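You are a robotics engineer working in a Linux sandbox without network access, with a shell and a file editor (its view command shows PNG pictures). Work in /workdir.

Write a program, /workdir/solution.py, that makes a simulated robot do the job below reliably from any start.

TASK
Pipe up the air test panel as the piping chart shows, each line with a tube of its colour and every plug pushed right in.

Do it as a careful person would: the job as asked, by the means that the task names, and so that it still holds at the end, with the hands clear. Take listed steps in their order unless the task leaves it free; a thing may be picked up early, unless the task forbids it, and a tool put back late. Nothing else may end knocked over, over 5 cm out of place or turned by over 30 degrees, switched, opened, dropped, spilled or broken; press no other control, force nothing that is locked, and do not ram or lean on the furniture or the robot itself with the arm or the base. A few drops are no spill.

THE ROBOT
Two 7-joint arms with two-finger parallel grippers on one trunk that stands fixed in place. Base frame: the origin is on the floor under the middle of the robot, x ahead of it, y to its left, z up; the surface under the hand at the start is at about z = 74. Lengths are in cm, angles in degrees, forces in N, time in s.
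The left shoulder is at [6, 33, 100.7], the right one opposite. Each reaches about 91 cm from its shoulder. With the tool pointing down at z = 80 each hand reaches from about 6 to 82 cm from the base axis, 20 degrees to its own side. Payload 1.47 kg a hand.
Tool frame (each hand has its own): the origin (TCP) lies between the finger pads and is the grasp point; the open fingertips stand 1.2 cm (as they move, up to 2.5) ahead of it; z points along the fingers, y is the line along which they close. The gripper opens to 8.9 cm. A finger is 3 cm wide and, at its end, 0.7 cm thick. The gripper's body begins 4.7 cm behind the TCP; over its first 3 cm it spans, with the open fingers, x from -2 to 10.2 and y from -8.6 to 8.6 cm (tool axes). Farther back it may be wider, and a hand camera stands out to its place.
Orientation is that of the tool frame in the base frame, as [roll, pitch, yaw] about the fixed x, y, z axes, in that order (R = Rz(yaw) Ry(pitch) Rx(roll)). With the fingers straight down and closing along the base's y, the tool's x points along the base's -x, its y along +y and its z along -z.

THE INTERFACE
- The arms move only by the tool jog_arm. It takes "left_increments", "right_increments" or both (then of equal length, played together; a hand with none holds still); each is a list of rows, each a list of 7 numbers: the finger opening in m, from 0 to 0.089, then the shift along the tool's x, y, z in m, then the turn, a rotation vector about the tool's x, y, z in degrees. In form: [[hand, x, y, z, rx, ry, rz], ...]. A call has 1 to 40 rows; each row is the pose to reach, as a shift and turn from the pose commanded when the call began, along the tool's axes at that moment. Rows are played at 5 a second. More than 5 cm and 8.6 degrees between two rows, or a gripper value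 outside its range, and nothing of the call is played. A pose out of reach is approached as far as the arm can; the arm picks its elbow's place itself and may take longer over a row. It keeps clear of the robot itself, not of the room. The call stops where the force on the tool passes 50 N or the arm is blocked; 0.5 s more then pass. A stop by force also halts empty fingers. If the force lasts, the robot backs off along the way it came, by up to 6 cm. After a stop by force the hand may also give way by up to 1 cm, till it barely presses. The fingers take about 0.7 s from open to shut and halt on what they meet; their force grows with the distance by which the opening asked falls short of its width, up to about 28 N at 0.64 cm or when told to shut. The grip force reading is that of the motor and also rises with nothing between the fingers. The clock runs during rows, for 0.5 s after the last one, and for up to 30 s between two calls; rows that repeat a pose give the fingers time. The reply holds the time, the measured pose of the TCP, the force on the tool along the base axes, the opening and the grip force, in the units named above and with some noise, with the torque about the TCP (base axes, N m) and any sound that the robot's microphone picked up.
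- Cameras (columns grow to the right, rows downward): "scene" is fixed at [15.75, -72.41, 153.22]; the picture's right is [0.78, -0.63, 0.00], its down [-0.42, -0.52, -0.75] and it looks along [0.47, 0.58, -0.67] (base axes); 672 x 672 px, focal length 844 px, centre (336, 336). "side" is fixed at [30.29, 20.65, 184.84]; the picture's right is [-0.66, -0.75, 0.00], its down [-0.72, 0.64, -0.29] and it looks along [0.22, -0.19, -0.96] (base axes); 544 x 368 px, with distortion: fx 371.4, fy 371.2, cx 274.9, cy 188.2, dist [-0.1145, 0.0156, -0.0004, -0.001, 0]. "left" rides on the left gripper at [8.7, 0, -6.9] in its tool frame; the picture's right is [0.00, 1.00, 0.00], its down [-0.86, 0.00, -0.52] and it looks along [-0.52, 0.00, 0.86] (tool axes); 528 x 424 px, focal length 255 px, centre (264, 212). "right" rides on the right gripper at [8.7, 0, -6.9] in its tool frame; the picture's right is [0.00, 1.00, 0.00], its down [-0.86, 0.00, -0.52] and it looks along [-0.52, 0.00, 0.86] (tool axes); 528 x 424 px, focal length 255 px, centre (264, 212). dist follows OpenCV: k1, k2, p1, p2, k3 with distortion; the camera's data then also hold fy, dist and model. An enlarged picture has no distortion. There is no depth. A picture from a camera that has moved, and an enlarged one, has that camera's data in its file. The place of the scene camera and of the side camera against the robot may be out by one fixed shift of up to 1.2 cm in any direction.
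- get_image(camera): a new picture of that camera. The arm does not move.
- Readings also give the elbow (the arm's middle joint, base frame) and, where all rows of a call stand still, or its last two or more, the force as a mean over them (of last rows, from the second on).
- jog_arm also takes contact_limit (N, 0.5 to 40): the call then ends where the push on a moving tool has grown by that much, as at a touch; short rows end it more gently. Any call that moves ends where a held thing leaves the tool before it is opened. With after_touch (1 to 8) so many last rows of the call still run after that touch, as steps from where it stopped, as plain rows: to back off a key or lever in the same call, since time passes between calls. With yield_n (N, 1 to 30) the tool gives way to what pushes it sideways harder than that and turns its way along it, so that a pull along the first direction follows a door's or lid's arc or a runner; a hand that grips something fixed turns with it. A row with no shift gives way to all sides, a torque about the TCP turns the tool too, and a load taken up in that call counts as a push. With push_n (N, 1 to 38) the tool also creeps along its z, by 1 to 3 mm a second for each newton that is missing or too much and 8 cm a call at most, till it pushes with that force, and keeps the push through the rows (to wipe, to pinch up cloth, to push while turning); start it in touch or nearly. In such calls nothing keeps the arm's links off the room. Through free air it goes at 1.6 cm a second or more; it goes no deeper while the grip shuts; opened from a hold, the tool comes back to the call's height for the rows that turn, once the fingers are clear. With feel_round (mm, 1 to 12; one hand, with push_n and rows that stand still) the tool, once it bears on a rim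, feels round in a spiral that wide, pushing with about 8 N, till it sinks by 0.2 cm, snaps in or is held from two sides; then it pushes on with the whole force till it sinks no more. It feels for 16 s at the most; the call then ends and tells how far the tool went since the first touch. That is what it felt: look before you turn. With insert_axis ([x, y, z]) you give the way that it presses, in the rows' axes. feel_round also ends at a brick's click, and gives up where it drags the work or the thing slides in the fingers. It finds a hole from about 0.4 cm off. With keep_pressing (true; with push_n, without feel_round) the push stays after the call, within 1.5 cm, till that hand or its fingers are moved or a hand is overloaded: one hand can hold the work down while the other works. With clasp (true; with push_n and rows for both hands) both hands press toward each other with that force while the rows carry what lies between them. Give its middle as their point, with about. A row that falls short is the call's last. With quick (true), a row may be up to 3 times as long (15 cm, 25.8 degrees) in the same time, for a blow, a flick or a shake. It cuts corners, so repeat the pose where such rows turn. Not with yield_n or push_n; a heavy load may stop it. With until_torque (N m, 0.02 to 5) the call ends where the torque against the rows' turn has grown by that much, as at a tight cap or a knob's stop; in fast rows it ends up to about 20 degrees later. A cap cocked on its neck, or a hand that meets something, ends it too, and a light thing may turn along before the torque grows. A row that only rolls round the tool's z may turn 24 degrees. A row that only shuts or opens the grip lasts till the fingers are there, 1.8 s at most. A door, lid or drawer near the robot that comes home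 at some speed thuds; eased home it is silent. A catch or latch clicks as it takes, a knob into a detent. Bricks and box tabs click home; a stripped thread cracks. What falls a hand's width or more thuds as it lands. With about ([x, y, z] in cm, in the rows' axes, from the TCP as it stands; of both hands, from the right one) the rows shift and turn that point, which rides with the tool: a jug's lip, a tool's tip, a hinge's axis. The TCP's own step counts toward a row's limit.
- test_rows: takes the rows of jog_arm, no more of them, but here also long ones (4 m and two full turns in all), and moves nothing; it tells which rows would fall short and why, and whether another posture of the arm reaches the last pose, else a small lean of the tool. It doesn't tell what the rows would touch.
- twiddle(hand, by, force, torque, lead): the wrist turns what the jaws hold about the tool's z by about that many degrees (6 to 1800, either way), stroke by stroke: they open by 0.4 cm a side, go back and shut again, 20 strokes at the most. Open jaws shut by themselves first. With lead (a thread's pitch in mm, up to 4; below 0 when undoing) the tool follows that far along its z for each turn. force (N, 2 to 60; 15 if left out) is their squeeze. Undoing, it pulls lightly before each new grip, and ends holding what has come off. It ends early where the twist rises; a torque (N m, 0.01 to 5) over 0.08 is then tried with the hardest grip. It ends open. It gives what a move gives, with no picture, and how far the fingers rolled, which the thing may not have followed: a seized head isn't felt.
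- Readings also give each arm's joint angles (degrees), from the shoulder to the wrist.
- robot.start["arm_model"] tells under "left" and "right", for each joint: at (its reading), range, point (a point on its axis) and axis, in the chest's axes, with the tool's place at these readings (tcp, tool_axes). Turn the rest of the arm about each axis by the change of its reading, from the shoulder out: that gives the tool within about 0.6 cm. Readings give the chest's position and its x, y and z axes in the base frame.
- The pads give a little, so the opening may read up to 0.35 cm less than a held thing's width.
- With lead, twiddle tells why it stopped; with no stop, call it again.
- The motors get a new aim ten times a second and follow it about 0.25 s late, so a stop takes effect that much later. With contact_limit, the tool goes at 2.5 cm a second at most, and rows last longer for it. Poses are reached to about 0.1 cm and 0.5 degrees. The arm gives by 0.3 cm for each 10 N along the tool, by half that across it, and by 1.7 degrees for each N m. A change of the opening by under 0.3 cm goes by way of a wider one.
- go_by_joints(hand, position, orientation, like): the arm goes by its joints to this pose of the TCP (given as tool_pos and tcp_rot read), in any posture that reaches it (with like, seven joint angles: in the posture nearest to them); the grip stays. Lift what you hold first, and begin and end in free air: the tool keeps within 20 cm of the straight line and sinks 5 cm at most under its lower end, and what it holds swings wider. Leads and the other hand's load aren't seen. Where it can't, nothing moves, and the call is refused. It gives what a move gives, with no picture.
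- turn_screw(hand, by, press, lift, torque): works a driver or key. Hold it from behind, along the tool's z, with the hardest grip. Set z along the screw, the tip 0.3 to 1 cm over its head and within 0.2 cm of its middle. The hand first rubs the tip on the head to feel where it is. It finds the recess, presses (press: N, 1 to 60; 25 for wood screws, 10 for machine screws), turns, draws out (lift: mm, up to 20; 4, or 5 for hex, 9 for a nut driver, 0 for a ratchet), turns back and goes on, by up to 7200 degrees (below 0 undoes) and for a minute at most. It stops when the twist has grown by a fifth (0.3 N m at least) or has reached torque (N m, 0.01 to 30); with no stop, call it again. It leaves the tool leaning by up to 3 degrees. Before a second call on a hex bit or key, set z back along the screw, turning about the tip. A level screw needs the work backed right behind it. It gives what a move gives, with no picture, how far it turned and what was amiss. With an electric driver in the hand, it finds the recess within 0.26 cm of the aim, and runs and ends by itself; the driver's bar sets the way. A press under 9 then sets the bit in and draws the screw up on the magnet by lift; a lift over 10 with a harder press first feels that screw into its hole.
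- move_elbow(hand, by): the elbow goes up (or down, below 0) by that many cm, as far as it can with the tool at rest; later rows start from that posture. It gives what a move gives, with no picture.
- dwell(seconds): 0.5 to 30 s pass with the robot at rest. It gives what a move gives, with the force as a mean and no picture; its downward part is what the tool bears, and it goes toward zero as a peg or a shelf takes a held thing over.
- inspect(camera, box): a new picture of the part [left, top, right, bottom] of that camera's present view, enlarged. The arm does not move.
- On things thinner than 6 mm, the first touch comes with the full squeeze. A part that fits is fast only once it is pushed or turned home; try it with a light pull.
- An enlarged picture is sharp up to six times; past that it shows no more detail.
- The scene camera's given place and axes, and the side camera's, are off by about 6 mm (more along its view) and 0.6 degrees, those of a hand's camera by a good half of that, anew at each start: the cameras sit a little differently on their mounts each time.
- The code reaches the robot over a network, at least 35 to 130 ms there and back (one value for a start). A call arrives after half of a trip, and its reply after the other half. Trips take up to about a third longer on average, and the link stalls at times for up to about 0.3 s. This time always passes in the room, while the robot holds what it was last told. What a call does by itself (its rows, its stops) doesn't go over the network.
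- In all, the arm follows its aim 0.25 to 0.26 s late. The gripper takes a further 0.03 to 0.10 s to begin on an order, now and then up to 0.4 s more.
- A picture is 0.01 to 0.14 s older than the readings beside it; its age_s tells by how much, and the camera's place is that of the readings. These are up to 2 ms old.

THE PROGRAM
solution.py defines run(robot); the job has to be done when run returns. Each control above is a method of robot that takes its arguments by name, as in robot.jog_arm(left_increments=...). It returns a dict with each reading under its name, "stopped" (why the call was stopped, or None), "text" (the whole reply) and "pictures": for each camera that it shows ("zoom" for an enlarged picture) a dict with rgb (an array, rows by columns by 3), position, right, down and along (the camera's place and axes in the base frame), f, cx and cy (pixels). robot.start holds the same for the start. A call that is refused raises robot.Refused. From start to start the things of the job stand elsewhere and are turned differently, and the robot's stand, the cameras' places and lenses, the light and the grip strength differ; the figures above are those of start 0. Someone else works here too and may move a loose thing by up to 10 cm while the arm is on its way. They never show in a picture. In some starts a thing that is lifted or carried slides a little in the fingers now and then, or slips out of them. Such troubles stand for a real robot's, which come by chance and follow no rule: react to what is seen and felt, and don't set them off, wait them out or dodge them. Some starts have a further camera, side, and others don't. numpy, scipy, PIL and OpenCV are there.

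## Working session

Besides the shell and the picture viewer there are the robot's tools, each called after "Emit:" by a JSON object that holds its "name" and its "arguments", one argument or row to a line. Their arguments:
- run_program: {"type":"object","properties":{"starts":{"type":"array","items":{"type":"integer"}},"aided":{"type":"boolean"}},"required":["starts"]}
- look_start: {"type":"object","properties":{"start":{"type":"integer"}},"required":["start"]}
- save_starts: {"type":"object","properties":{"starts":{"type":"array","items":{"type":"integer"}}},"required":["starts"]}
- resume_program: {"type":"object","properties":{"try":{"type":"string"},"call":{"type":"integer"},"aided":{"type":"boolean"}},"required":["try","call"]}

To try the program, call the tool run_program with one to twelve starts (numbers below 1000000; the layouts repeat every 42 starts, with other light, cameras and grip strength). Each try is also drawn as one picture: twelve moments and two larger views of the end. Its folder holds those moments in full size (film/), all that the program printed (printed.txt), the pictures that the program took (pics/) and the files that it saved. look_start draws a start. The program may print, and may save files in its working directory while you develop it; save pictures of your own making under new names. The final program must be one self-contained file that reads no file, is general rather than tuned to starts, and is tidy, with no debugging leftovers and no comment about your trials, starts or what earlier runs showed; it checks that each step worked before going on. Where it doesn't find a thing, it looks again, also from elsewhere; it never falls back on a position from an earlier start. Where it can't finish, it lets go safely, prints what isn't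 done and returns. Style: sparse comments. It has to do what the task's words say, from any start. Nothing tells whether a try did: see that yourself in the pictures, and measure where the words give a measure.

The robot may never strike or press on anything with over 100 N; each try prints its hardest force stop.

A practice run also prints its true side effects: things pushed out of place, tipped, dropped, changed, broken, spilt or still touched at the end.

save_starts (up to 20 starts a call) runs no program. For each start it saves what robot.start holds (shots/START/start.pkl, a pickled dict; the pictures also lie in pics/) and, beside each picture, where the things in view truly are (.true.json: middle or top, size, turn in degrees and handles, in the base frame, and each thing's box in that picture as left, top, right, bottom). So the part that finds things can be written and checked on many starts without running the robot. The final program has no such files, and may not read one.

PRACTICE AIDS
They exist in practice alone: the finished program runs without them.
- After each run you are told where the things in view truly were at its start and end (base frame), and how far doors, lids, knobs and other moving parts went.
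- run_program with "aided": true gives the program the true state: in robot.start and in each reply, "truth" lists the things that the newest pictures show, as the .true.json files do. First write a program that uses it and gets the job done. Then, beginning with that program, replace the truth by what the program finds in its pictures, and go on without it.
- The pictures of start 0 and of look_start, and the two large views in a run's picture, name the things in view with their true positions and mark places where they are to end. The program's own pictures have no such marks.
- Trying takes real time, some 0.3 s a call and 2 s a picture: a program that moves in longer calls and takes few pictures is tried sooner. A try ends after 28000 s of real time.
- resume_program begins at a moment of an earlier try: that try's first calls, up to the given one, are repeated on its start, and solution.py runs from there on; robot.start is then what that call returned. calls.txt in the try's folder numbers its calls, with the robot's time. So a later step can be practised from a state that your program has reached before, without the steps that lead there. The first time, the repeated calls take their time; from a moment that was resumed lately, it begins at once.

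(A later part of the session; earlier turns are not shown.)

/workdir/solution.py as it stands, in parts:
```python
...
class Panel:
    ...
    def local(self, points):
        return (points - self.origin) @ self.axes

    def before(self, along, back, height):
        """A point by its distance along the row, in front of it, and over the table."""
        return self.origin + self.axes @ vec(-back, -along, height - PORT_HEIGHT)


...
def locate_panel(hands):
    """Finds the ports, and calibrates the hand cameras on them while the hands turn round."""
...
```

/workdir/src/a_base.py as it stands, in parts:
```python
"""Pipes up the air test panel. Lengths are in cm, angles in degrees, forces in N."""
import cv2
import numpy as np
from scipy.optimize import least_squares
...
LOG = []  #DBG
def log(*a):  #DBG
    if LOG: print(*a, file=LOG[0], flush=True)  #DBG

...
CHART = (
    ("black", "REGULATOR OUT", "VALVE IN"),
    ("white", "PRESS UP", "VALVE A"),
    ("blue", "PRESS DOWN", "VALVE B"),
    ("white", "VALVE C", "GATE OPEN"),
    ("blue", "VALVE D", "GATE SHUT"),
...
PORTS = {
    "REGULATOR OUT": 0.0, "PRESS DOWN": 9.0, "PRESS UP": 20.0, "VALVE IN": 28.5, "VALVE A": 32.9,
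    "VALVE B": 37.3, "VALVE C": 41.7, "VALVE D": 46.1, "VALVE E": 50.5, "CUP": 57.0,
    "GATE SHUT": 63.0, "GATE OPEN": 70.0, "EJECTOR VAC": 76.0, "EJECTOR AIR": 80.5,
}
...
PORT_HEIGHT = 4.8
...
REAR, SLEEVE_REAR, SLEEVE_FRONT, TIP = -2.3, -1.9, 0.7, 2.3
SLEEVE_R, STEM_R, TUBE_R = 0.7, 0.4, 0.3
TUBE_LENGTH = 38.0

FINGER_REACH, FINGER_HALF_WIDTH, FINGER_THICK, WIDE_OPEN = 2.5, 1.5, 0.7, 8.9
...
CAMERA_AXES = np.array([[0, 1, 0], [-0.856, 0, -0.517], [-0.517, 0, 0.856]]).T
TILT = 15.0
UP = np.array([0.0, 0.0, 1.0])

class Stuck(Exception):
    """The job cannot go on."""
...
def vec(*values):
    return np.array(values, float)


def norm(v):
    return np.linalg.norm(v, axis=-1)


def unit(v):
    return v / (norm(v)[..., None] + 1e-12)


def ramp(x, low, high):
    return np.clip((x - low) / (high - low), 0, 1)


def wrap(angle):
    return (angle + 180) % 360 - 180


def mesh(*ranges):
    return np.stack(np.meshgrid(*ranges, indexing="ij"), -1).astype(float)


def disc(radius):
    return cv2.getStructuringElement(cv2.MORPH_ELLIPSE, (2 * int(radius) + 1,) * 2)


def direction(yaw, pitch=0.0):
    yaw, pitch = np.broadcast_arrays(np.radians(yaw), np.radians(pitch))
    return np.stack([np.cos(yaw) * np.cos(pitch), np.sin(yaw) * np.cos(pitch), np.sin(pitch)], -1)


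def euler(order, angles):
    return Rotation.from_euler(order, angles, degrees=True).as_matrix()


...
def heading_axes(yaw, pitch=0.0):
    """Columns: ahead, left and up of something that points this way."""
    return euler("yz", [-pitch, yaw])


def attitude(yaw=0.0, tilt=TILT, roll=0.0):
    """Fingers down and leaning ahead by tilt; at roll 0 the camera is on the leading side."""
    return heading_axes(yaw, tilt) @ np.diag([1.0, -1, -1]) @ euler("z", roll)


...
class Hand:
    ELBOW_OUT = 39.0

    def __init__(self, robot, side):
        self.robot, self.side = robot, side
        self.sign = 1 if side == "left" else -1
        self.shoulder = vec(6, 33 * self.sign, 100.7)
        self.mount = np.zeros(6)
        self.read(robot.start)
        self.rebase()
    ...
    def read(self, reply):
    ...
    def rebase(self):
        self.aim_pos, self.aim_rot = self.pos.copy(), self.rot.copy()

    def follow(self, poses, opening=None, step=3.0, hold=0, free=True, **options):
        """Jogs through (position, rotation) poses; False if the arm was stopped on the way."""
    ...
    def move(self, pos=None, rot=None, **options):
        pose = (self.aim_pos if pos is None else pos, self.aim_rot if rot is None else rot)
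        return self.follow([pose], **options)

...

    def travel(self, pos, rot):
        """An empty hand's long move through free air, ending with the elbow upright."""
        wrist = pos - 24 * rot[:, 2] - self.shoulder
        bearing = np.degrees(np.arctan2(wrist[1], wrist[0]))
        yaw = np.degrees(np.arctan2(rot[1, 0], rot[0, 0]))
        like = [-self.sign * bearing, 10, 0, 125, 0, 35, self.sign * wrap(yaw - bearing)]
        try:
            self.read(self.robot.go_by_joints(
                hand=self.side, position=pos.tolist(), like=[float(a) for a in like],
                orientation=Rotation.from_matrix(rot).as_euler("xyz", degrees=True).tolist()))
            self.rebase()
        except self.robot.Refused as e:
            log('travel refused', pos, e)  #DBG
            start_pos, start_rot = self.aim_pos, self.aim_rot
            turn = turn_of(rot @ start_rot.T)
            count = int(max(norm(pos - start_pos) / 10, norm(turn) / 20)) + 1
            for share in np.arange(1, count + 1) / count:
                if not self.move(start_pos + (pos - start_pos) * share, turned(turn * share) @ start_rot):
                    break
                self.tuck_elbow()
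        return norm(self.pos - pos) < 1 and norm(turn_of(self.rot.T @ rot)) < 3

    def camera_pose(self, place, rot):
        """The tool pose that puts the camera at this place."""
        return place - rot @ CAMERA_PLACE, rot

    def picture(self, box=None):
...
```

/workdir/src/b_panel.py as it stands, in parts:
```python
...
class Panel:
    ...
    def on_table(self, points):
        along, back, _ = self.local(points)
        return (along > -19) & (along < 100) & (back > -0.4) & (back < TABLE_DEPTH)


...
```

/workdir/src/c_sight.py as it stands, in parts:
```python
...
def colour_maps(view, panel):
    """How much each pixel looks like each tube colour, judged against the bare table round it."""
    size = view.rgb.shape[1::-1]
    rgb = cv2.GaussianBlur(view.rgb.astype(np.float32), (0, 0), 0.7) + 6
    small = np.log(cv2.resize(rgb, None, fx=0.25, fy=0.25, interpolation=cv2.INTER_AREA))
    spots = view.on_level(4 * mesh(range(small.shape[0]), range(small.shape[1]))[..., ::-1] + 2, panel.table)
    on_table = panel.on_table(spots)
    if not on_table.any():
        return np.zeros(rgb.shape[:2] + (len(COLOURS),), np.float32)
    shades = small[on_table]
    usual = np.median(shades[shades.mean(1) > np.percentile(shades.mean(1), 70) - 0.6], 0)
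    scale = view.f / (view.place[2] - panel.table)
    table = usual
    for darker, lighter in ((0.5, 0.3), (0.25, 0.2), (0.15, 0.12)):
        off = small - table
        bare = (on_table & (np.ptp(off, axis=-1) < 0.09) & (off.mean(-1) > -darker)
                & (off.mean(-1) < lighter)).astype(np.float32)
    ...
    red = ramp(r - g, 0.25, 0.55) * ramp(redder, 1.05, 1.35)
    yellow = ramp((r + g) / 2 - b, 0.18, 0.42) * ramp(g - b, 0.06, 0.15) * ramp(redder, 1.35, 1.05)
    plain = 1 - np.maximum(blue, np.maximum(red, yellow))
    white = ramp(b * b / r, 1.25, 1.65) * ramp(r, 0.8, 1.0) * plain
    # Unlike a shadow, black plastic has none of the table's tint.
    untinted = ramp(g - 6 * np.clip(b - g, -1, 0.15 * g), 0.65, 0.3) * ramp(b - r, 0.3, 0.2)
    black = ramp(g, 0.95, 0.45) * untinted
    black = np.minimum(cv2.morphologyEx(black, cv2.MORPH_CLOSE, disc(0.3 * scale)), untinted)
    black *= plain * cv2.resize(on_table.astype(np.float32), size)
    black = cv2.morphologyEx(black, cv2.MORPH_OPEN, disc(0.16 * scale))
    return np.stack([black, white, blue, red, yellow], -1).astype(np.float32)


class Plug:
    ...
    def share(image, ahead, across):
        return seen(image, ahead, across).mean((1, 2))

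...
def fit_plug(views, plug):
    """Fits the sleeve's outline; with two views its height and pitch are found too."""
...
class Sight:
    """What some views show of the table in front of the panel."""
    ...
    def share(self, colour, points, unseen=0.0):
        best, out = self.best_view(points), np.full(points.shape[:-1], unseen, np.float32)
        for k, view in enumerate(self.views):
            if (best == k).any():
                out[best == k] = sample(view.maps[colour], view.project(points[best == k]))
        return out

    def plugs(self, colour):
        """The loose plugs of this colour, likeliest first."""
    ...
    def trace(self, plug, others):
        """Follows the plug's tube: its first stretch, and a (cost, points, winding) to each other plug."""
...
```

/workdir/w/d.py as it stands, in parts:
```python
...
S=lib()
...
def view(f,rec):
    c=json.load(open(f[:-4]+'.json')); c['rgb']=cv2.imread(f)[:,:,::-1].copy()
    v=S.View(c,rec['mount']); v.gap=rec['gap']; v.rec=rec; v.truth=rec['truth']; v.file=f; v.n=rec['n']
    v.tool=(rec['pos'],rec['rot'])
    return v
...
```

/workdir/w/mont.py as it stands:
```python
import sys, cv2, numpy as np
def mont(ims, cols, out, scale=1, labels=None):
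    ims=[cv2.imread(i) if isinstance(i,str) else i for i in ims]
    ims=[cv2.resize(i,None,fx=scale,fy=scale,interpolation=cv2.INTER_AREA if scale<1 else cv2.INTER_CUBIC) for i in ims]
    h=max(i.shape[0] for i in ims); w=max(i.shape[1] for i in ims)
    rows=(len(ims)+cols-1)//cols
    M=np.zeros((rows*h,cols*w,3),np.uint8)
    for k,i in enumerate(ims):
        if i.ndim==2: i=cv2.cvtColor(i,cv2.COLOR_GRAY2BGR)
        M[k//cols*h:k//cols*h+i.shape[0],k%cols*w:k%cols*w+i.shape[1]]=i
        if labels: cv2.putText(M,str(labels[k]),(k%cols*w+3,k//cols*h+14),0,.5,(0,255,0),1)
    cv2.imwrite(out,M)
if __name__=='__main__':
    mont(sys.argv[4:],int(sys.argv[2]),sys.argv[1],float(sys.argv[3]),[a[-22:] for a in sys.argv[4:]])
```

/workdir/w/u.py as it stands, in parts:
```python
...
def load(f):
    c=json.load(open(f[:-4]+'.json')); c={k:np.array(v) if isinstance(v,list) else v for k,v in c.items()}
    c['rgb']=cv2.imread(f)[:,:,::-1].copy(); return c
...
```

View /tmp/a.png

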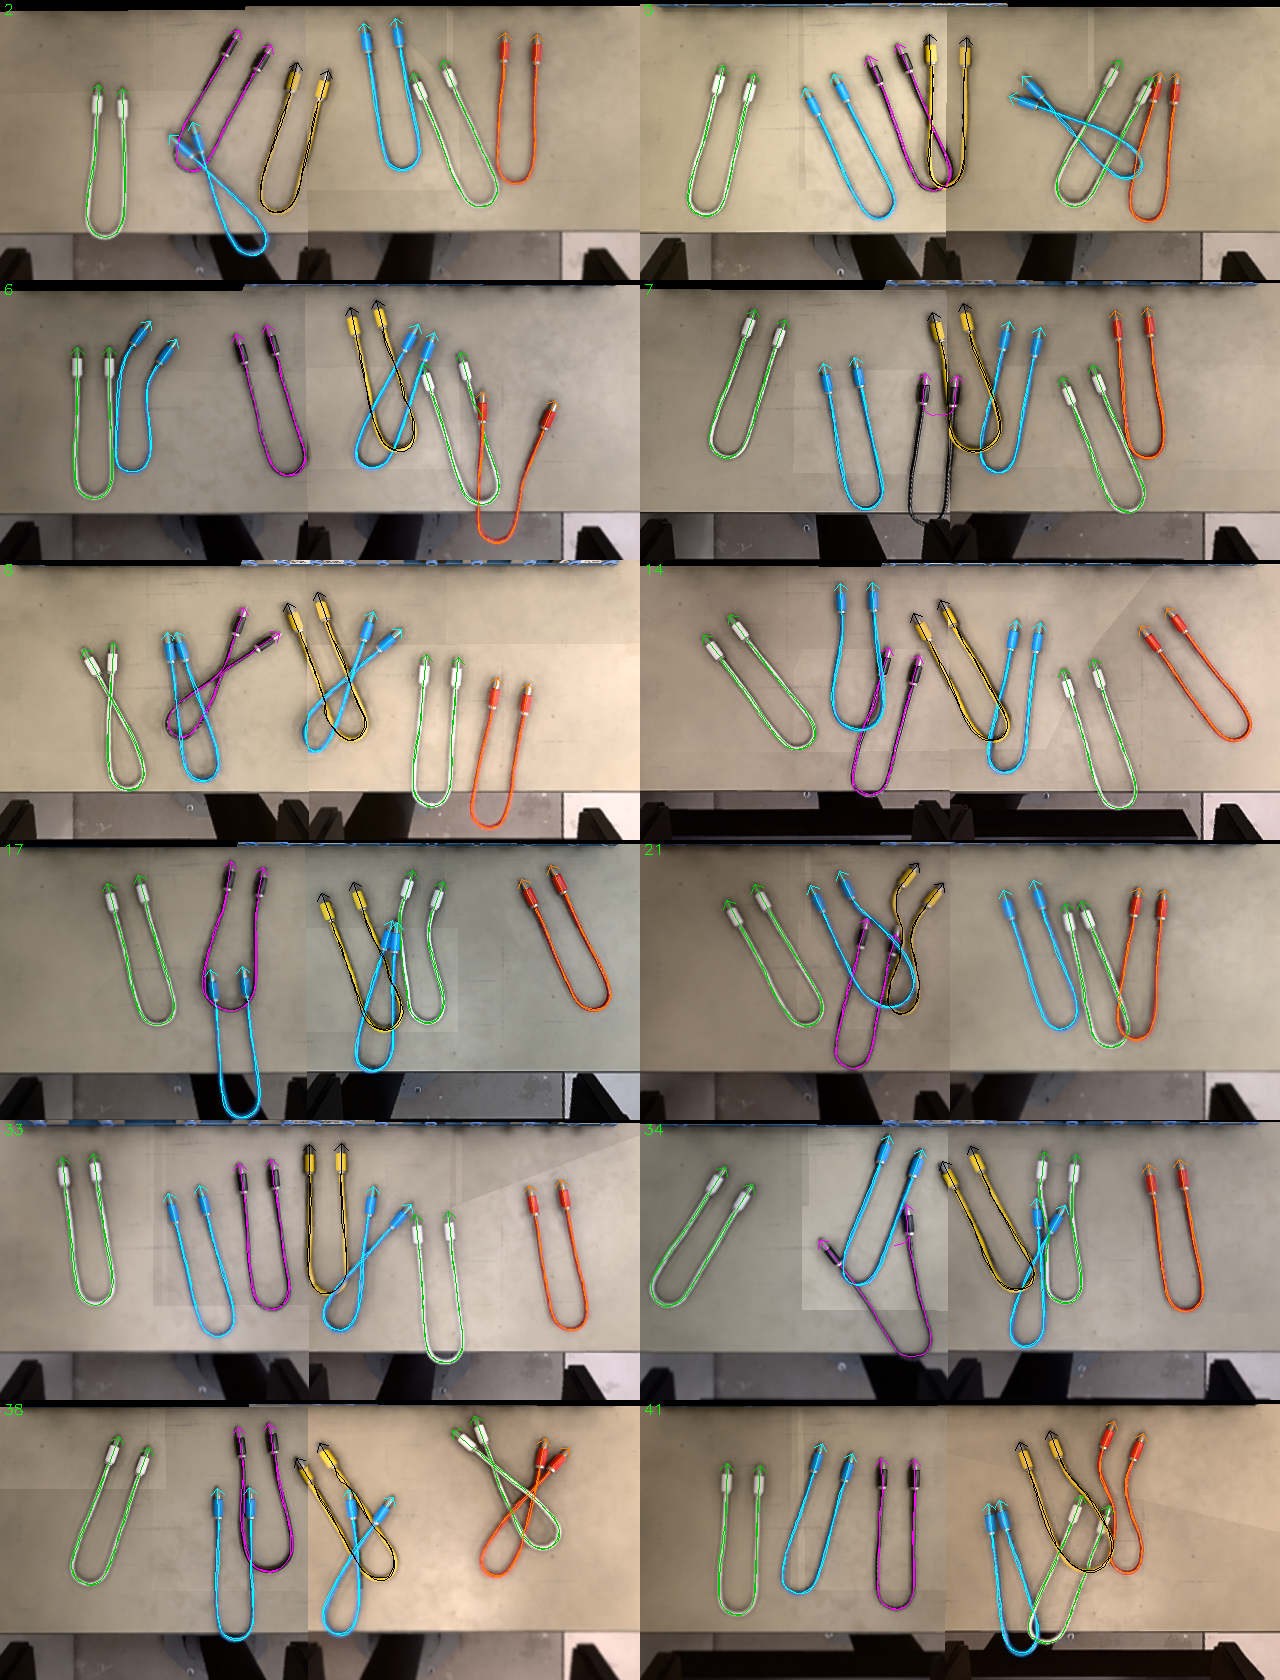

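```bash
cd /workdir && cat > src/d_grip.py <<'EOF'
# ---------------------------------------------------------------- where to take hold

# Corners of the fingers, their linkage and the camera, in the tool frame.
HULL = np.concatenate([mesh(x, y, [z]).reshape(-1, 3) for x, y, z in (
    ((-1.5, 1.5), (-2.3, 2.3), FINGER_REACH), ((-1.5, 1.5), (-3.6, 3.6), -1.5),
    ((-2, 2), (-6.6, 0, 6.6), -4.2), ((-4, 4), (-7, 7), -7), ((6, 8, 10.2), (-3, 3), -4.7))])


def clears_panel(panel, pos, rot):
    _, back, height = panel.local(pos + HULL @ rot.T)
    skyline = np.select([back < -14, back < -3.2, back < -0.7, back < 0.3], [40, 11.8, 7.4, 6.0], -1)
    return bool((height > skyline).all())


class Grip:
    """A way to take hold of a plug by its sleeve, its stem or its tube."""

    def __init__(self, part, point, yaw, tilt, rooms, table):
        self.part, self.point, self.yaw, self.tilt = part, point, yaw, tilt
        self.width = 2 * RADII[part]
        self.rot = attitude(yaw, tilt)
        left, right = np.clip(rooms - FINGER_THICK - 0.15, 0.2, 0.75)
        self.opening = self.width + left + right
        self.squeeze = np.maximum(FINGER_THICK + 0.3 - rooms, 0).sum()
        ends = point + heading_axes(yaw) @ vec(0, (left - right) / 2, 0)
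        ends[2] = table + 0.1 + FINGER_HALF_WIDTH * np.sin(np.radians(tilt))
        self.pos = ends - FINGER_REACH * self.rot[:, 2]
        self.cost = 8 * self.squeeze + 0.3 * (1.5 - left - right)
        self.hand, self.direct = None, False

    def __repr__(self):  #DBG
        return f'<{self.part} {"DIRECT" if self.direct else "shift"} {self.hand.side} {self.point} y{self.yaw:.0f} t{self.tilt} open{self.opening:.1f} sq{self.squeeze:.2f} c{self.cost:.1f}>'  #DBG


def rooms_beside(sight, point, yaw, radius):
    """How much bare table there is for a finger on the left and on the right."""
    gaps = np.arange(0.35, 1.9, 0.1)
    spots = mesh([1, -1], gaps + radius, np.arange(-1.6, 1.7, 0.2))
    axes = heading_axes(yaw)
    points = point + spots[..., 2:] * axes[:, 0] + spots[..., :1] * spots[..., 1:2] * axes[:, 1]
    points[..., 2] = sight.panel.table + 0.5
    taken = (sight.share("any", points) > 0.5).sum(-1) >= 2
    return np.where(taken.any(1), gaps[taken.argmax(1)] - 0.05, 2.0)


def best_grip(sight, hands, plug, port, failed):
    """The cheapest grip: a direct one can plug it in, any other only shifts it to a better place."""
    panel = sight.panel
    places = [("sleeve", plug.point(ahead), plug.yaw, cost) for ahead, cost in ((-0.9, 0), (-1.4, 0.6))]
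    places.append(("stem", plug.point(2.5), plug.yaw, 0.5))
    for k in range(3, len(plug.tube) - 2):
        chord = plug.tube[k - 2] - plug.tube[k + 2]
        unsure = 1 - sight.share(plug.colour, plug.tube[k - 2:k + 3]).mean()
        places.append(("tube", plug.tube[k - 2:k + 3].mean(0), bearing(chord), 0.12 * k + 4 * unsure))
    best = None
    for part, point, heading, cost in places:
        if not panel.on_table(point):
            continue
        cost += 3 * sum(norm(point - spot) < 1.5 for spot in failed)
        for yaw in (heading, wrap(heading + 180)):
            if abs(yaw) > MOST_YAW:
                continue
            rooms = rooms_beside(sight, point, yaw, RADII[part])
            for hand, tilt in product(hands, (0.0,) if part == "tube" else (TILT, 22.0, 30.0)):
                grip = Grip(part, point, yaw, tilt, rooms, panel.table)
                stretch = hand.stretch(grip.pos, grip.rot)
                if stretch > 1 or not clears_panel(panel, grip.pos, grip.rot):
                    continue
                at_port = hand.stretch(panel.port(port) + vec(-2, 0, 2), attitude(panel.yaw, tilt))
                grip.hand = hand
                grip.direct = part == "sleeve" and yaw == heading and at_port < 1
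                grip.cost += (cost + (0 if grip.direct else 2.5) + abs(yaw) / 200 + tilt / 50
                              + max(stretch, at_port) + 2 * ramp(-hand.sign * point[1], 0, 25))
                if best is None or grip.cost < best.cost:
                    best = grip
    return best


def clear_place(sight, plug, port, grip):
    """Where to lay a plug that cannot be plugged in from where it lies: a tool pose."""
    panel = sight.panel
    turn = np.clip(wrap(panel.yaw - plug.yaw), -100 - grip.yaw, 100 - grip.yaw)
    rot = heading_axes(turn) @ grip.rot
    carried = heading_axes(turn) @ (grip.pos - plug.middle) * vec(1, 1, 0)
    along, back = mesh(np.arange(-6, 87, 1.0), np.arange(7, 25, 1.0)).reshape(-1, 2).T
    spots = panel.before(along, back, 0.5)
    patch = mesh(np.arange(-5, 4.1, 0.4), np.arange(-3.2, 3.3, 0.4), [0]).reshape(-1, 3)
    weights = np.exp(-((patch[:, 0] + 0.7) / 3.5) ** 4 - (patch[:, 1] / 2.6) ** 4)
    costs = 25 * sight.share("any", spots[:, None] + patch @ heading_axes(plug.yaw + turn).T, 1.0) @ weights
    costs = costs / weights.sum() + norm(spots - plug.middle) / 12 + norm(spots - panel.port(port)) / 25
    costs += 5 * (norm(spots - plug.middle) < 3)
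    if plug.mate:
        costs += 5 * ramp(norm(spots - plug.mate.middle), 22, 32)
    for k in np.argsort(costs):
        pos = vec(*spots[k, :2], grip.pos[2] + 0.1) + carried
        if grip.hand.stretch(pos, rot) < 0.97 and clears_panel(panel, pos + 1.5 * panel.inward, rot):
            return pos, rot
    return grip.pos, grip.rot


EOF
cat > src/e_job.py <<'EOF'
# ---------------------------------------------------------------- the job

class Setback(Exception):
    """A step did not work; it can be tried again after a new look."""


class Piping:
    CARRY_HEIGHT = 7.0

    def __init__(self, robot):
        self.hands = [Hand(robot, "left"), Hand(robot, "right")]
        self.panel = None
        self.filled = set()
        self.failed = []

    def work(self):
        self.panel = locate_panel(self.hands)
        pickle.dump((self.panel.origin, self.panel.yaw), open('panel.pkl', 'wb'))  #DBG
        fruitless = 0
        for _ in range(45):
            sight = self.survey(fruitless)
            if len(self.filled) == len(PORTS):
                return
            choice = self.choose(sight)
            if choice is None:
                fruitless += 1
                if fruitless > 5:
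                    raise Stuck("no plug that is still needed can be found or reached")
                continue
            try:
                self.handle(sight, *choice)
                fruitless = 0
            except Setback as setback:
                log('SETBACK', setback)  #DBG
                self.let_go(choice[2].hand)
        raise Stuck("too many attempts")

    # ------------------------------------------------------------ looking and choosing

    def survey(self, variant=0):
        """Looks over the table from above with both hands, from elsewhere for each variant."""
        outward, back = ((0, 0), (-6, 4), (12, 0), (5, -5), (-6, -4), (12, 5))[variant % 6]
        for hand in sorted(self.hands, key=lambda h: h.sign * h.pos[1]):
            along = 39.5 - hand.sign * (22.5 + outward)
            pose = hand.camera_pose(self.panel.before(along, 16 + back, 46), attitude(self.panel.yaw, 20 + back))
            if norm(hand.pos - pose[0]) > 1:
                hand.travel(*pose)
        sight = Sight([hand.picture(CLEAR_BOX) for hand in self.hands], self.panel)
        log('SURVEY', [v.n for v in sight.views], sorted(self.filled))  #DBG
        return sight

    def seated(self, colour, port):
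        return Plug(colour, self.panel.port(port) - SLEEVE_FRONT * self.panel.inward, self.panel.yaw, port=port)

    def moves(self, sight, colour):
        """The (plug, port) pairs of one colour that agree with the chart and with what is plugged in."""
        lines = [ports for c, *ports in CHART if c == colour and not self.filled.issuperset(ports)]
        begun = {a: b for ports in lines for a, b in (ports, ports[::-1]) if a in self.filled}
        fresh = [ports for ports in lines if self.filled.isdisjoint(ports)]
        if not lines:
            return []
        loose = sight.plugs(colour)[:2 * len(lines) - len(begun)]
        sight.pair_up(loose + [self.seated(colour, port) for port in begun], len(lines))
        moves = []
        for plug in loose:
            if plug.mate and plug.mate.port:
                moves.append((plug, begun[plug.mate.port]))
            elif not begun:
                mine, others = ([self.panel.local(p.middle)[0] for p in loose if (p in (plug, plug.mate)) == own]
                                for own in (True, False))
                ports = fresh[0 if np.mean(mine) < np.mean(others or [40]) else -1]
                if abs(plug.winding) > 60:
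                    moves.append((plug, ports[0 if plug.winding > 0 else 1]))
                elif plug.mate:
                    moves.append((plug, ports[0 if plug.middle[1] > plug.mate.middle[1] else 1]))
                else:
                    moves += [(plug, port) for port in ports]
        return moves

    def choose(self, sight):
        options = [(plug, port, best_grip(sight, self.hands, plug, port, self.failed))
                   for colour in COLOURS for plug, port in self.moves(sight, colour)]
        trouble = {plug: grip.cost + 8 * ramp(plug.likeness, 0.75, 0.4) for plug, _, grip in options if grip}

        def cost(option):
            plug, port, _ = option
            if plug.mate and plug.mate.port:
                return trouble[plug] - 1
            drag = norm((plug.mate or plug).middle - self.panel.port(port))
            return trouble[plug] + 0.5 * trouble.get(plug.mate, 8) + drag / 15

        options = [option for option in options if option[2]]
        for o in sorted(options, key=cost): log('   option', round(cost(o), 1), *o)  #DBG
        return min(options, key=cost, default=None)

    def look_closely(self, sight, plug, grip):
        """Two views from just above the plug: where it lies now, and what lies beside it."""
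        hand, rot = grip.hand, attitude(grip.yaw)
        above = vec(*plug.middle[:2], self.panel.table + 22)
        aside = min((7 * rot[:, 1], -7 * rot[:, 1]), key=lambda a: norm(above + a - hand.shoulder) + 2 * a[0])
        views = []
        for place in (above + aside, above):
            if abs(grip.yaw) > 50 and not views:
                hand.travel(*hand.camera_pose(place + 3 * UP, rot))
            hand.move(*hand.camera_pose(place, rot), opening=3.0, step=4.5, hold=1)
            views.insert(0, hand.picture(CLEAR_BOX))
        close = Sight(views, self.panel)
        found = [p for p in close.plugs(plug.colour) if norm(p.middle - plug.middle) < 1.5]
        log('CLOSE', [v.n for v in views], found)  #DBG
        if not found:
            self.failed.append(grip.point)
            raise Setback("the plug is not where it was seen")
        fitted = fit_plug(views, min(found, key=lambda p: norm(p.middle - plug.middle)))
        close.views = views[:1] + sight.views
        fitted.mate, fitted.tube = plug.mate, close.trace(fitted, [])[0]
        log('   fitted', fitted, truth_near(views[0], fitted.middle))  #DBG
        return close, fitted

    # ------------------------------------------------------------ handling

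    def handle(self, sight, plug, port, grip):
        hand = grip.hand
        log('HANDLE', hand.reply['clock'], plug, port, grip)  #DBG
        self.make_way(hand, [plug.middle, grip.point, self.panel.port(port)])
        sight, plug = self.look_closely(sight, plug, grip)
        planned, grip = grip, best_grip(sight, [hand], plug, port, self.failed)
        log('   grip', grip)  #DBG
        if grip is None:
            self.failed.append(planned.point)
            raise Setback("the plug cannot be gripped")
        self.failed.append(grip.point)
        self.take(grip)
        if grip.direct:
            self.plug_in(hand, plug, port, grip)
            self.filled.add(port)
            self.failed.pop()
        else:
            self.shift(sight, plug, port, grip)

    def make_way(self, hand, points):
        other = self.hands[hand.sign > 0]
        if min(hand.sign * (point[1] - other.pos[1]) for point in points) < 36:
            other.travel(vec(30, 36 * other.sign, 108), attitude())

    def take(self, grip):
        hand = grip.hand
        hand.follow([(grip.pos + 7 * UP, grip.rot), (grip.pos + 2 * UP, grip.rot)], opening=grip.opening)
        miss = (grip.pos - hand.pos) * vec(1, 1, 0)
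        if norm(miss) > 0.6:
            raise Setback("the hand did not reach the plug")
        hand.move(grip.pos + miss / 2, grip.rot, step=0.3, contact_limit=6)
        log('   down', hand.pos - grip.pos, hand.force)  #DBG
        if hand.stopped:
            hand.move(hand.pos + 0.05 * UP)
        if hand.pos[2] - grip.pos[2] > (0.25 if grip.part == "tube" else 0.7):
            raise Setback("a finger landed on something")
        hand.move(opening=0.25 if grip.part == "tube" else 0.0, hold=1, free=False)
        log('   gap', hand.gap)  #DBG
        self.check_hold(grip)

    def check_hold(self, grip):
        if not -0.3 < grip.hand.gap - grip.width < 0.2:
            raise Setback("the fingers do not hold the " + grip.part)

    def let_go(self, hand):
        """Sets down whatever the fingers hold, and lifts the hand clear."""
        along, back, height = self.panel.local(hand.pos)
        if hand.opening < 0.5 < hand.gap and height > 4.5:
            hand.move(self.panel.before(along, max(back, 11), height), step=1.5)
            hand.move(self.panel.before(along, max(back, 11), 3.4), step=0.5, contact_limit=5)
        hand.move(opening=max(hand.opening, hand.gap + 0.8) if hand.opening < 0.5 else hand.opening, hold=1)
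        hand.rebase()
        hand.move(vec(*hand.pos[:2], max(hand.pos[2], self.panel.table + 17)))

    def shift(self, sight, plug, port, grip):
        """Draws the plug out from among its neighbours and lays it on bare table."""
        hand = grip.hand
        pos, rot = clear_place(sight, plug, port, grip)
        log('   shift to', pos)  #DBG
        to_plug = unit((plug.middle - grip.point) * vec(1, 1, 0)) * (grip.part == "tube")
        drawn = grip.pos - to_plug * (4 if self.panel.local(grip.point)[1] < 27 else 1)
        ahead = 1.5 * rot @ grip.rot.T @ to_plug
        hand.follow([(drawn + UP, grip.rot), (drawn + 5 * UP, grip.rot), (pos + ahead + 5 * UP, rot)], step=2)
        hand.picture()  #DBG
        hand.move(pos + ahead + 1.5 * UP, rot, step=2)
        hand.move(pos, rot, step=0.4, contact_limit=5)
        self.let_go(hand)

    def plug_in(self, hand, plug, port, grip):
        panel, mouth = self.panel, self.panel.port(port)
        tip = (plug.point(TIP) - hand.pos) @ hand.rot * vec(1, 0, 1)
        rot = attitude(panel.yaw, grip.tilt - np.clip(plug.pitch, -8, 8) * (abs(plug.pitch) > 3))
        held(hand, 'gripped', tip)  #DBG
        ready = mouth - rot @ tip - 1.2 * panel.inward
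        lift = (self.CARRY_HEIGHT - PORT_HEIGHT) * UP
        drawn = hand.aim_pos - 1.5 * direction(plug.yaw) * (abs(plug.yaw) < 80)
        raised = vec(*drawn[:2], (ready + lift)[2])
        raised -= panel.inward * max(0, 7 - panel.local(raised)[1])
        hand.follow([(drawn + UP, grip.rot), (raised, grip.rot), (ready + lift - panel.inward, rot), (ready, rot)],
                    step=2.0)
        self.check_hold(grip)
        if hand.stopped:
            raise Setback("the plug could not be carried to its port")
        held(hand, 'ready', tip)  #DBG

        def offset():
            return (hand.pos + hand.rot @ tip - mouth) @ panel.axes

        def nudge(goal, gain=0.8):
            hand.move(hand.aim_pos + panel.axes @ ((goal - offset()) * vec(1, gain, gain)), step=0.3, hold=2, free=False)
            log('   nudge', offset(), hand.force, hand.gap, hand.heard)  #DBG
            self.check_hold(grip)
            return -hand.force @ panel.inward

        for aside in ((0, 0), (0, 0.25), (0, -0.25), (0, 0.5), (0, -0.5), (0.2, 0), (-0.2, 0)):
            slack = nudge(vec(-0.35, *aside), 1.0)
            if norm(offset()[1:] - aside) > 0.1:
                slack = nudge(vec(-0.25, *aside), 0.6)
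            push = nudge(vec(0.25, *aside), 0.4) - slack
            for _ in range(5):
                if push > 6 or offset()[0] > 0.65:
                    break
                push = nudge(vec(offset()[0] + 0.25, *aside), 0.5) - slack
            if offset()[0] > 0.55:
                break
        else:
            raise Setback("the plug did not find its port")
        snapped = False
        for _ in range(14):
            push = nudge(vec(offset()[0] + 0.25, *aside))
            snapped |= "snap" in hand.heard
            if push > (15 if snapped else 24):
                break
        depth = offset()[0]
        held(hand, 'pushed', tip)  #DBG
        for _ in range(8):
            push = nudge(vec(offset()[0] - np.clip((push + 5) / 25, 0.1, 0.5), *aside))
            if push < -3.5:
                break
        log('   PLUGGED', port, 'snap', snapped, 'depth', round(depth, 2), 'aside', aside, 'pull', round(push, 1), offset())  #DBG
        if push > -3.5 or depth - offset()[0] > 0.4:
            raise Setback("the plug did not hold")
        nudge(vec(offset()[0] - push / 18, *aside))
        self.let_go(hand)


def truth_near(view, point):  #DBG
    near = [t for t in view.truth or [] if t['name'].endswith('plug') and norm(vec(*t['centre']) - point) < 2.5]  #DBG
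    return [(t['name'], t['centre'], t['yaw'], t.get('tilt')) for t in sorted(near, key=lambda t: norm(vec(*t['centre']) - point))[:1]]  #DBG
def held(hand, tag, tip):  #DBG
    v = hand.picture([176, 175, 352, 316])  #DBG
    log('   HELD', tag, v.n, 'tip', hand.pos + hand.rot @ tip, truth_near(v, hand.pos + hand.rot @ vec(0.8, 0, 2.6)))  #DBG
def run(robot):
    LOG.extend([open('log.txt', 'w'), open('views.pkl', 'wb')])  #DBG
    job = Piping(robot)
    try:
        job.work()
    except (Stuck, robot.Refused) as reason:
        print("Stopped:", reason)
    print("Not done:", sorted(set(PORTS) - job.filled))
EOF
python3 - <<'EOF'
s=open('src/c_sight.py').read()
s+='''
    def pair_up(self, plugs, tubes):
        """Tells each plug its tube and, where that is sure, the plug at the other end."""
        links = {}
        for plug in plugs:
            others = [other for other in plugs if other is not plug]
            plug.tube, routes = self.trace(plug, others)
            for other, (cost, _, winding) in zip(others, routes):
                if cost < links.get((plug, other), (np.inf,))[0]:
                    links[plug, other], links[other, plug] = (cost, winding), (cost, -winding)

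        def split(pair):
            return [pair, tuple(plug for plug in plugs if plug not in pair)]

        def cost(pair):
            return sum(min(links.get(part, (20,))[0], 20) for part in split(pair))

        sure = [pair for pair in links if tubes == 1 or links[pair][0] < 15]
        log('   links', plugs[0].colour if plugs else '', [round(float(links[a, b][0]), 1) for i, a in enumerate(plugs) for b in plugs[i + 1:]])  #DBG
        for pair in split(min(sure, key=cost)) if sure else []:
            if len(pair) == 2:
                for plug, other in (pair, pair[::-1]):
                    plug.mate = other
                    plug.winding = links[plug, other][1] * (links[plug, other][0] < 15)


'''
s=s.replace('''    black *= plain * cv2.resize(on_table.astype(np.float32), size)
    black = cv2.morphologyEx(black, cv2.MORPH_OPEN, disc(0.16 * scale))
    return np.stack([black, white, blue, red, yellow], -1).astype(np.float32)
''','''    plain *= cv2.resize(on_table.astype(np.float32), size)
    black, metal = (cv2.morphologyEx(image * plain, cv2.MORPH_OPEN, disc(0.16 * scale))
                    for image in (black, untinted))
    return np.stack([black, white, blue, red, yellow, metal], -1).astype(np.float32)
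''').replace("(len(COLOURS),), np.float32)","(len(COLOURS) + 1,), np.float32)")
open('src/c_sight.py','w').write(s)
s=open('src/a_base.py').read()
s=s.replace("TUBE_LENGTH = 38.0\n",'TUBE_LENGTH = 39.5\nRADII = {"sleeve": SLEEVE_R, "stem": STEM_R, "tube": TUBE_R}\n')
s=s.replace("TILT = 15.0\n","CLEAR_BOX = (121, 10, 407, 240)  # the part of a hand camera's view that the fingers leave free\nTILT, MOST_YAW = 15.0, 125.0\n")
s=s.replace("import cv2\n","from itertools import product\n\nimport cv2\n")
s=s.replace('''def euler(order''','''def bearing(v):
    return np.degrees(np.arctan2(v[1], v[0]))


def euler(order''')
s=s.replace('''        wrist = pos - 24 * rot[:, 2] - self.shoulder
        bearing = np.degrees(np.arctan2(wrist[1], wrist[0]))
        yaw = np.degrees(np.arctan2(rot[1, 0], rot[0, 0]))
        like = [-self.sign * bearing, 10, 0, 125, 0, 35, self.sign * wrap(yaw - bearing)]
''','''        swing = bearing(self.wrist(pos, rot))
        like = [-self.sign * swing, 10, 0, 125, 0, 35, self.sign * wrap(bearing(rot[:, 0]) - swing)]
''')
s=s.replace('''    def travel(self''','''    def wrist(self, pos, rot):
        return pos - 24.7 * rot[:, 2] - self.shoulder

    def stretch(self, pos, rot):
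        """The share of the arm's reach that this pose takes."""
        return norm(self.wrist(pos, rot)) / 69.5

    def travel(self''')
s=s.replace("ELBOW_OUT = 39.0","ELBOW_OUT = 42.0")
open('src/a_base.py','w').write(s)
EOF
cat > mk <<'EOF'
#!/bin/bash
cd /workdir; cat src/*.py > solution.py; python3 -m py_compile solution.py
EOF
chmod +x mk; ./mk
cat > /tmp/t.py <<'EOF'
from d import *
import time
S.LOG.append(sys.stdout)
class R: pass
for s in (17,41):
    r=f'runs/011_start{s}'; p=panel(r); V=views(r,slice(-9,-3)); V=[V[i] for i in (0,1,3,4,2,5)]
    R.start=pickle.load(open(f'shots/{s}/start.pkl','rb'))
    j=S.Piping(R); j.panel=p; t=time.time(); sg=S.Sight(V,p); c=j.choose(sg); print(time.time()-t); print(S.clear_place(sg,*c)[0],time.time()-t)
EOF
./py /tmp/t.py | cut -c1-170
```

```text
    . 0.0 l [ 44.36  13.23 103.81] [180.0, 0.0, -180.0] F [ 0.1 -0.1 -0.3] gap 8.87 el 34.35 [  52  -10  -23  115   -4   74 -149] 
    . 0.0 r [ 36.07 -15.21 111.38] [180.0, 0.0, 180.0] F [ 0.7 -0.6  0.4] gap 8.88 el -42.12 [  62  -27  -23  116  -10   89 -139] 
   links black [1.0]
   links white [1974.7, 0.8, 2024.0, 2004.0, 1.0, 2452.0]
   links blue [1.6, 607.6, 508.4, 418.6, 457.4, 1.1]
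   links red [0.9]
   links yellow [2.0]
   option 2.1 <black [56.75  3.53 74.64] y-10.4 p0.0 L0.79> VALVE IN <sleeve DIRECT left [55.86  3.7  74.64] y-10 t15.0 open2.9 sq0.00 c1.1>
   option 2.3 <white [54.42 25.96 74.64] y15.2 p0.0 L0.92> PRESS UP <sleeve DIRECT left [53.55 25.72 74.64] y15 t15.0 open2.9 sq0.00 c1.1>
   option 2.5 <yellow [52.95 -6.4  74.64] y20.3 p0.0 L1.00> CUP <sleeve DIRECT right [52.1  -6.72 74.64] y20 t15.0 open2.9 sq0.00 c1.1>
   option 2.6 <red [ 57.14 -40.96  74.64] y25.3 p0.0 L1.00> EJECTOR AIR <sleeve DIRECT right [ 56.33 -41.34  74.64] y25 t22.0 open2.9 sq0.00 c1.2>
   option 2.8 <white [ 54.78 -23.1   74.64] y-19.0 p0.0 L0.91> GATE OPEN <sleeve DIRECT right [ 53.93 -22.81  74.64] y-19 t15.0 open2.9 sq0.00 c1.1>
   option 2.9 <white [ 56.35 -18.64  74.64] y-16.8 p0.0 L0.93> VALVE C <sleeve DIRECT right [ 55.49 -18.38  74.64] y-17 t15.0 open2.9 sq0.00 c1.2>
   option 3.4 <white [55.67 21.32 74.64] y14.9 p0.0 L0.95> VALVE A <sleeve DIRECT left [54.8  21.09 74.64] y15 t15.0 open2.9 sq0.00 c1.2>
   option 3.5 <red [ 55.12 -36.62  74.64] y24.8 p0.0 L1.00> VALVE E <sleeve DIRECT right [ 54.31 -37.    74.64] y25 t15.0 open2.9 sq0.00 c1.1>
   option 3.8 <black [57.7   8.25 74.64] y-9.6 p0.0 L0.80> REGULATOR OUT <sleeve DIRECT left [56.81  8.4  74.64] y-10 t22.0 open2.9 sq0.00 c1.2>
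   option 4.0 <yellow [ 54.61 -11.18  74.64] y19.4 p0.0 L1.00> EJECTOR VAC <sleeve DIRECT right [ 53.77 -11.48  74.64] y19 t15.0 open2.9 sq0.00 c1.1>
   option 7.6 <blue [41.96  5.99 74.64] y6.9 p0.0 L0.84> VALVE B <tube shift left [35.89  5.13 74.24] y7 t0.0 open2.1 sq0.00 c4.1>
   option 7.8 <blue [41.43 10.8  74.64] y8.2 p0.0 L0.87> PRESS DOWN <tube shift left [35.37  9.98 74.24] y3 t0.0 open2.1 sq0.00 c3.9>
   option 10.1 <blue [ 48.89 -15.63  74.64] y-16.5 p0.0 L0.80> VALVE D <tube shift right [ 41.75 -13.42  74.24] y-16 t0.0 open2.0 sq0.00 c4.3>
   option 13.0 <blue [ 48.51 -16.82  74.64] y-4.6 p0.0 L0.81> GATE SHUT <tube shift right [ 37.59 -16.15  74.24] y0 t0.0 open1.6 sq0.60 c9.7>
3.759119749069214
[52.55 -0.42 76.95] 4.137574195861816
    . 0.0 l [ 39.88  23.47 103.72] [-180.0, 0.0, 180.0] F [0.5 0.3 0.3] gap 8.89 el 39.48 [  36  -26  -17  129   -8   76 -157] 
    . 0.0 r [ 42.59 -18.11 108.08] [180.0, 0.1, 179.9] F [0.3 0.2 0. ] gap 8.88 el -43.27 [  83  -27  -48  114  -20   85 -140] 
   links black [4.5]
   links white [0.8, 2864.0, 2697.7, 3135.0, 3340.9, 2.9]
   links blue [0.8, 769.4, 899.9, 647.5, 733.3, 1.4]
   links red [4.0]
   links yellow [0.7]
   option 2.0 <yellow [ 49.57 -10.15  74.7 ] y19.7 p0.0 L1.00> CUP <sleeve DIRECT right [ 48.73 -10.45  74.7 ] y20 t15.0 open2.9 sq0.00 c1.0>
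   option 2.1 <black [46.92  6.41 74.7 ] y-0.2 p0.0 L0.85> VALVE IN <sleeve DIRECT left [46.02  6.42 74.7 ] y-0 t15.0 open2.9 sq0.00 c1.0>
   option 2.4 <white [46.33 34.48 74.7 ] y-1.6 p0.0 L0.90> PRESS UP <sleeve DIRECT left [45.43 34.51 74.7 ] y-2 t15.0 open2.9 sq0.00 c0.9>
   option 2.7 <blue [49.32 20.92 74.7 ] y-16.8 p0.0 L1.00> PRESS DOWN <sleeve DIRECT left [48.46 21.18 74.7 ] y-17 t15.0 open2.9 sq0.00 c1.0>
   option 2.9 <red [ 50.92 -27.15  74.7 ] y-21.8 p0.0 L1.00> EJECTOR AIR <sleeve DIRECT right [ 50.08 -26.81  74.7 ] y-22 t15.0 open2.9 sq0.00 c1.0>
   option 3.0 <blue [47.94 16.32 74.7 ] y-16.2 p0.0 L1.00> VALVE B <sleeve DIRECT left [47.07 16.57 74.7 ] y-16 t15.0 open2.9 sq0.00 c1.1>
   option 3.0 <red [ 52.7 -22.7  74.7] y-22.4 p0.0 L1.00> VALVE E <sleeve DIRECT right [ 51.87 -22.36  74.7 ] y-22 t30.0 open2.9 sq0.00 c1.3>
   option 3.4 <yellow [ 51.23 -14.66  74.7 ] y21.6 p0.0 L1.00> EJECTOR VAC <sleeve DIRECT right [ 50.39 -14.99  74.7 ] y22 t15.0 open2.9 sq0.00 c1.0>
   option 3.5 <white [46.01 29.67 74.7 ] y-2.9 p0.0 L0.91> VALVE A <sleeve DIRECT left [45.11 29.71 74.7 ] y-3 t15.0 open2.9 sq0.00 c1.0>
   option 3.7 <black [47.03 11.28 74.7 ] y0.3 p0.0 L0.86> REGULATOR OUT <sleeve DIRECT left [46.13 11.27 74.7 ] y0 t15.0 open2.9 sq0.00 c0.9>
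   option 6.6 <blue [40.25 -5.   74.7 ] y7.7 p0.0 L0.99> VALVE D <tube shift right [35.61 -5.45 74.3 ] y8 t0.0 open2.1 sq0.00 c3.7>
   option 6.7 <white [ 41.56 -17.91  74.7 ] y-20.8 p0.0 L0.89> VALVE C <sleeve DIRECT right [ 40.72 -17.59  74.7 ] y-21 t15.0 open2.9 sq0.00 c1.2>
   option 7.2 <blue [40.72 -6.94 74.7 ] y15.7 p0.0 L0.99> GATE SHUT <tube shift right [36.26 -8.16 74.3 ] y21 t0.0 open2.1 sq0.00 c3.7>
   option 9.6 <white [ 40.03 -22.14  74.7 ] y-16.8 p0.0 L0.58> GATE OPEN <tube shift right [ 35.65 -20.56  74.3 ] y-24 t0.0 open2.0 sq0.00 c3.9>
4.01714563369751
[47.45 -5.5  77.  ] 4.402455568313599
```

```bash
cd /workdir && sed -i 's/attitude(self.panel.yaw, 20 + back))/attitude(self.panel.yaw, 16 + back))/' src/e_job.py && ./mk
```

```text
(no output)
```

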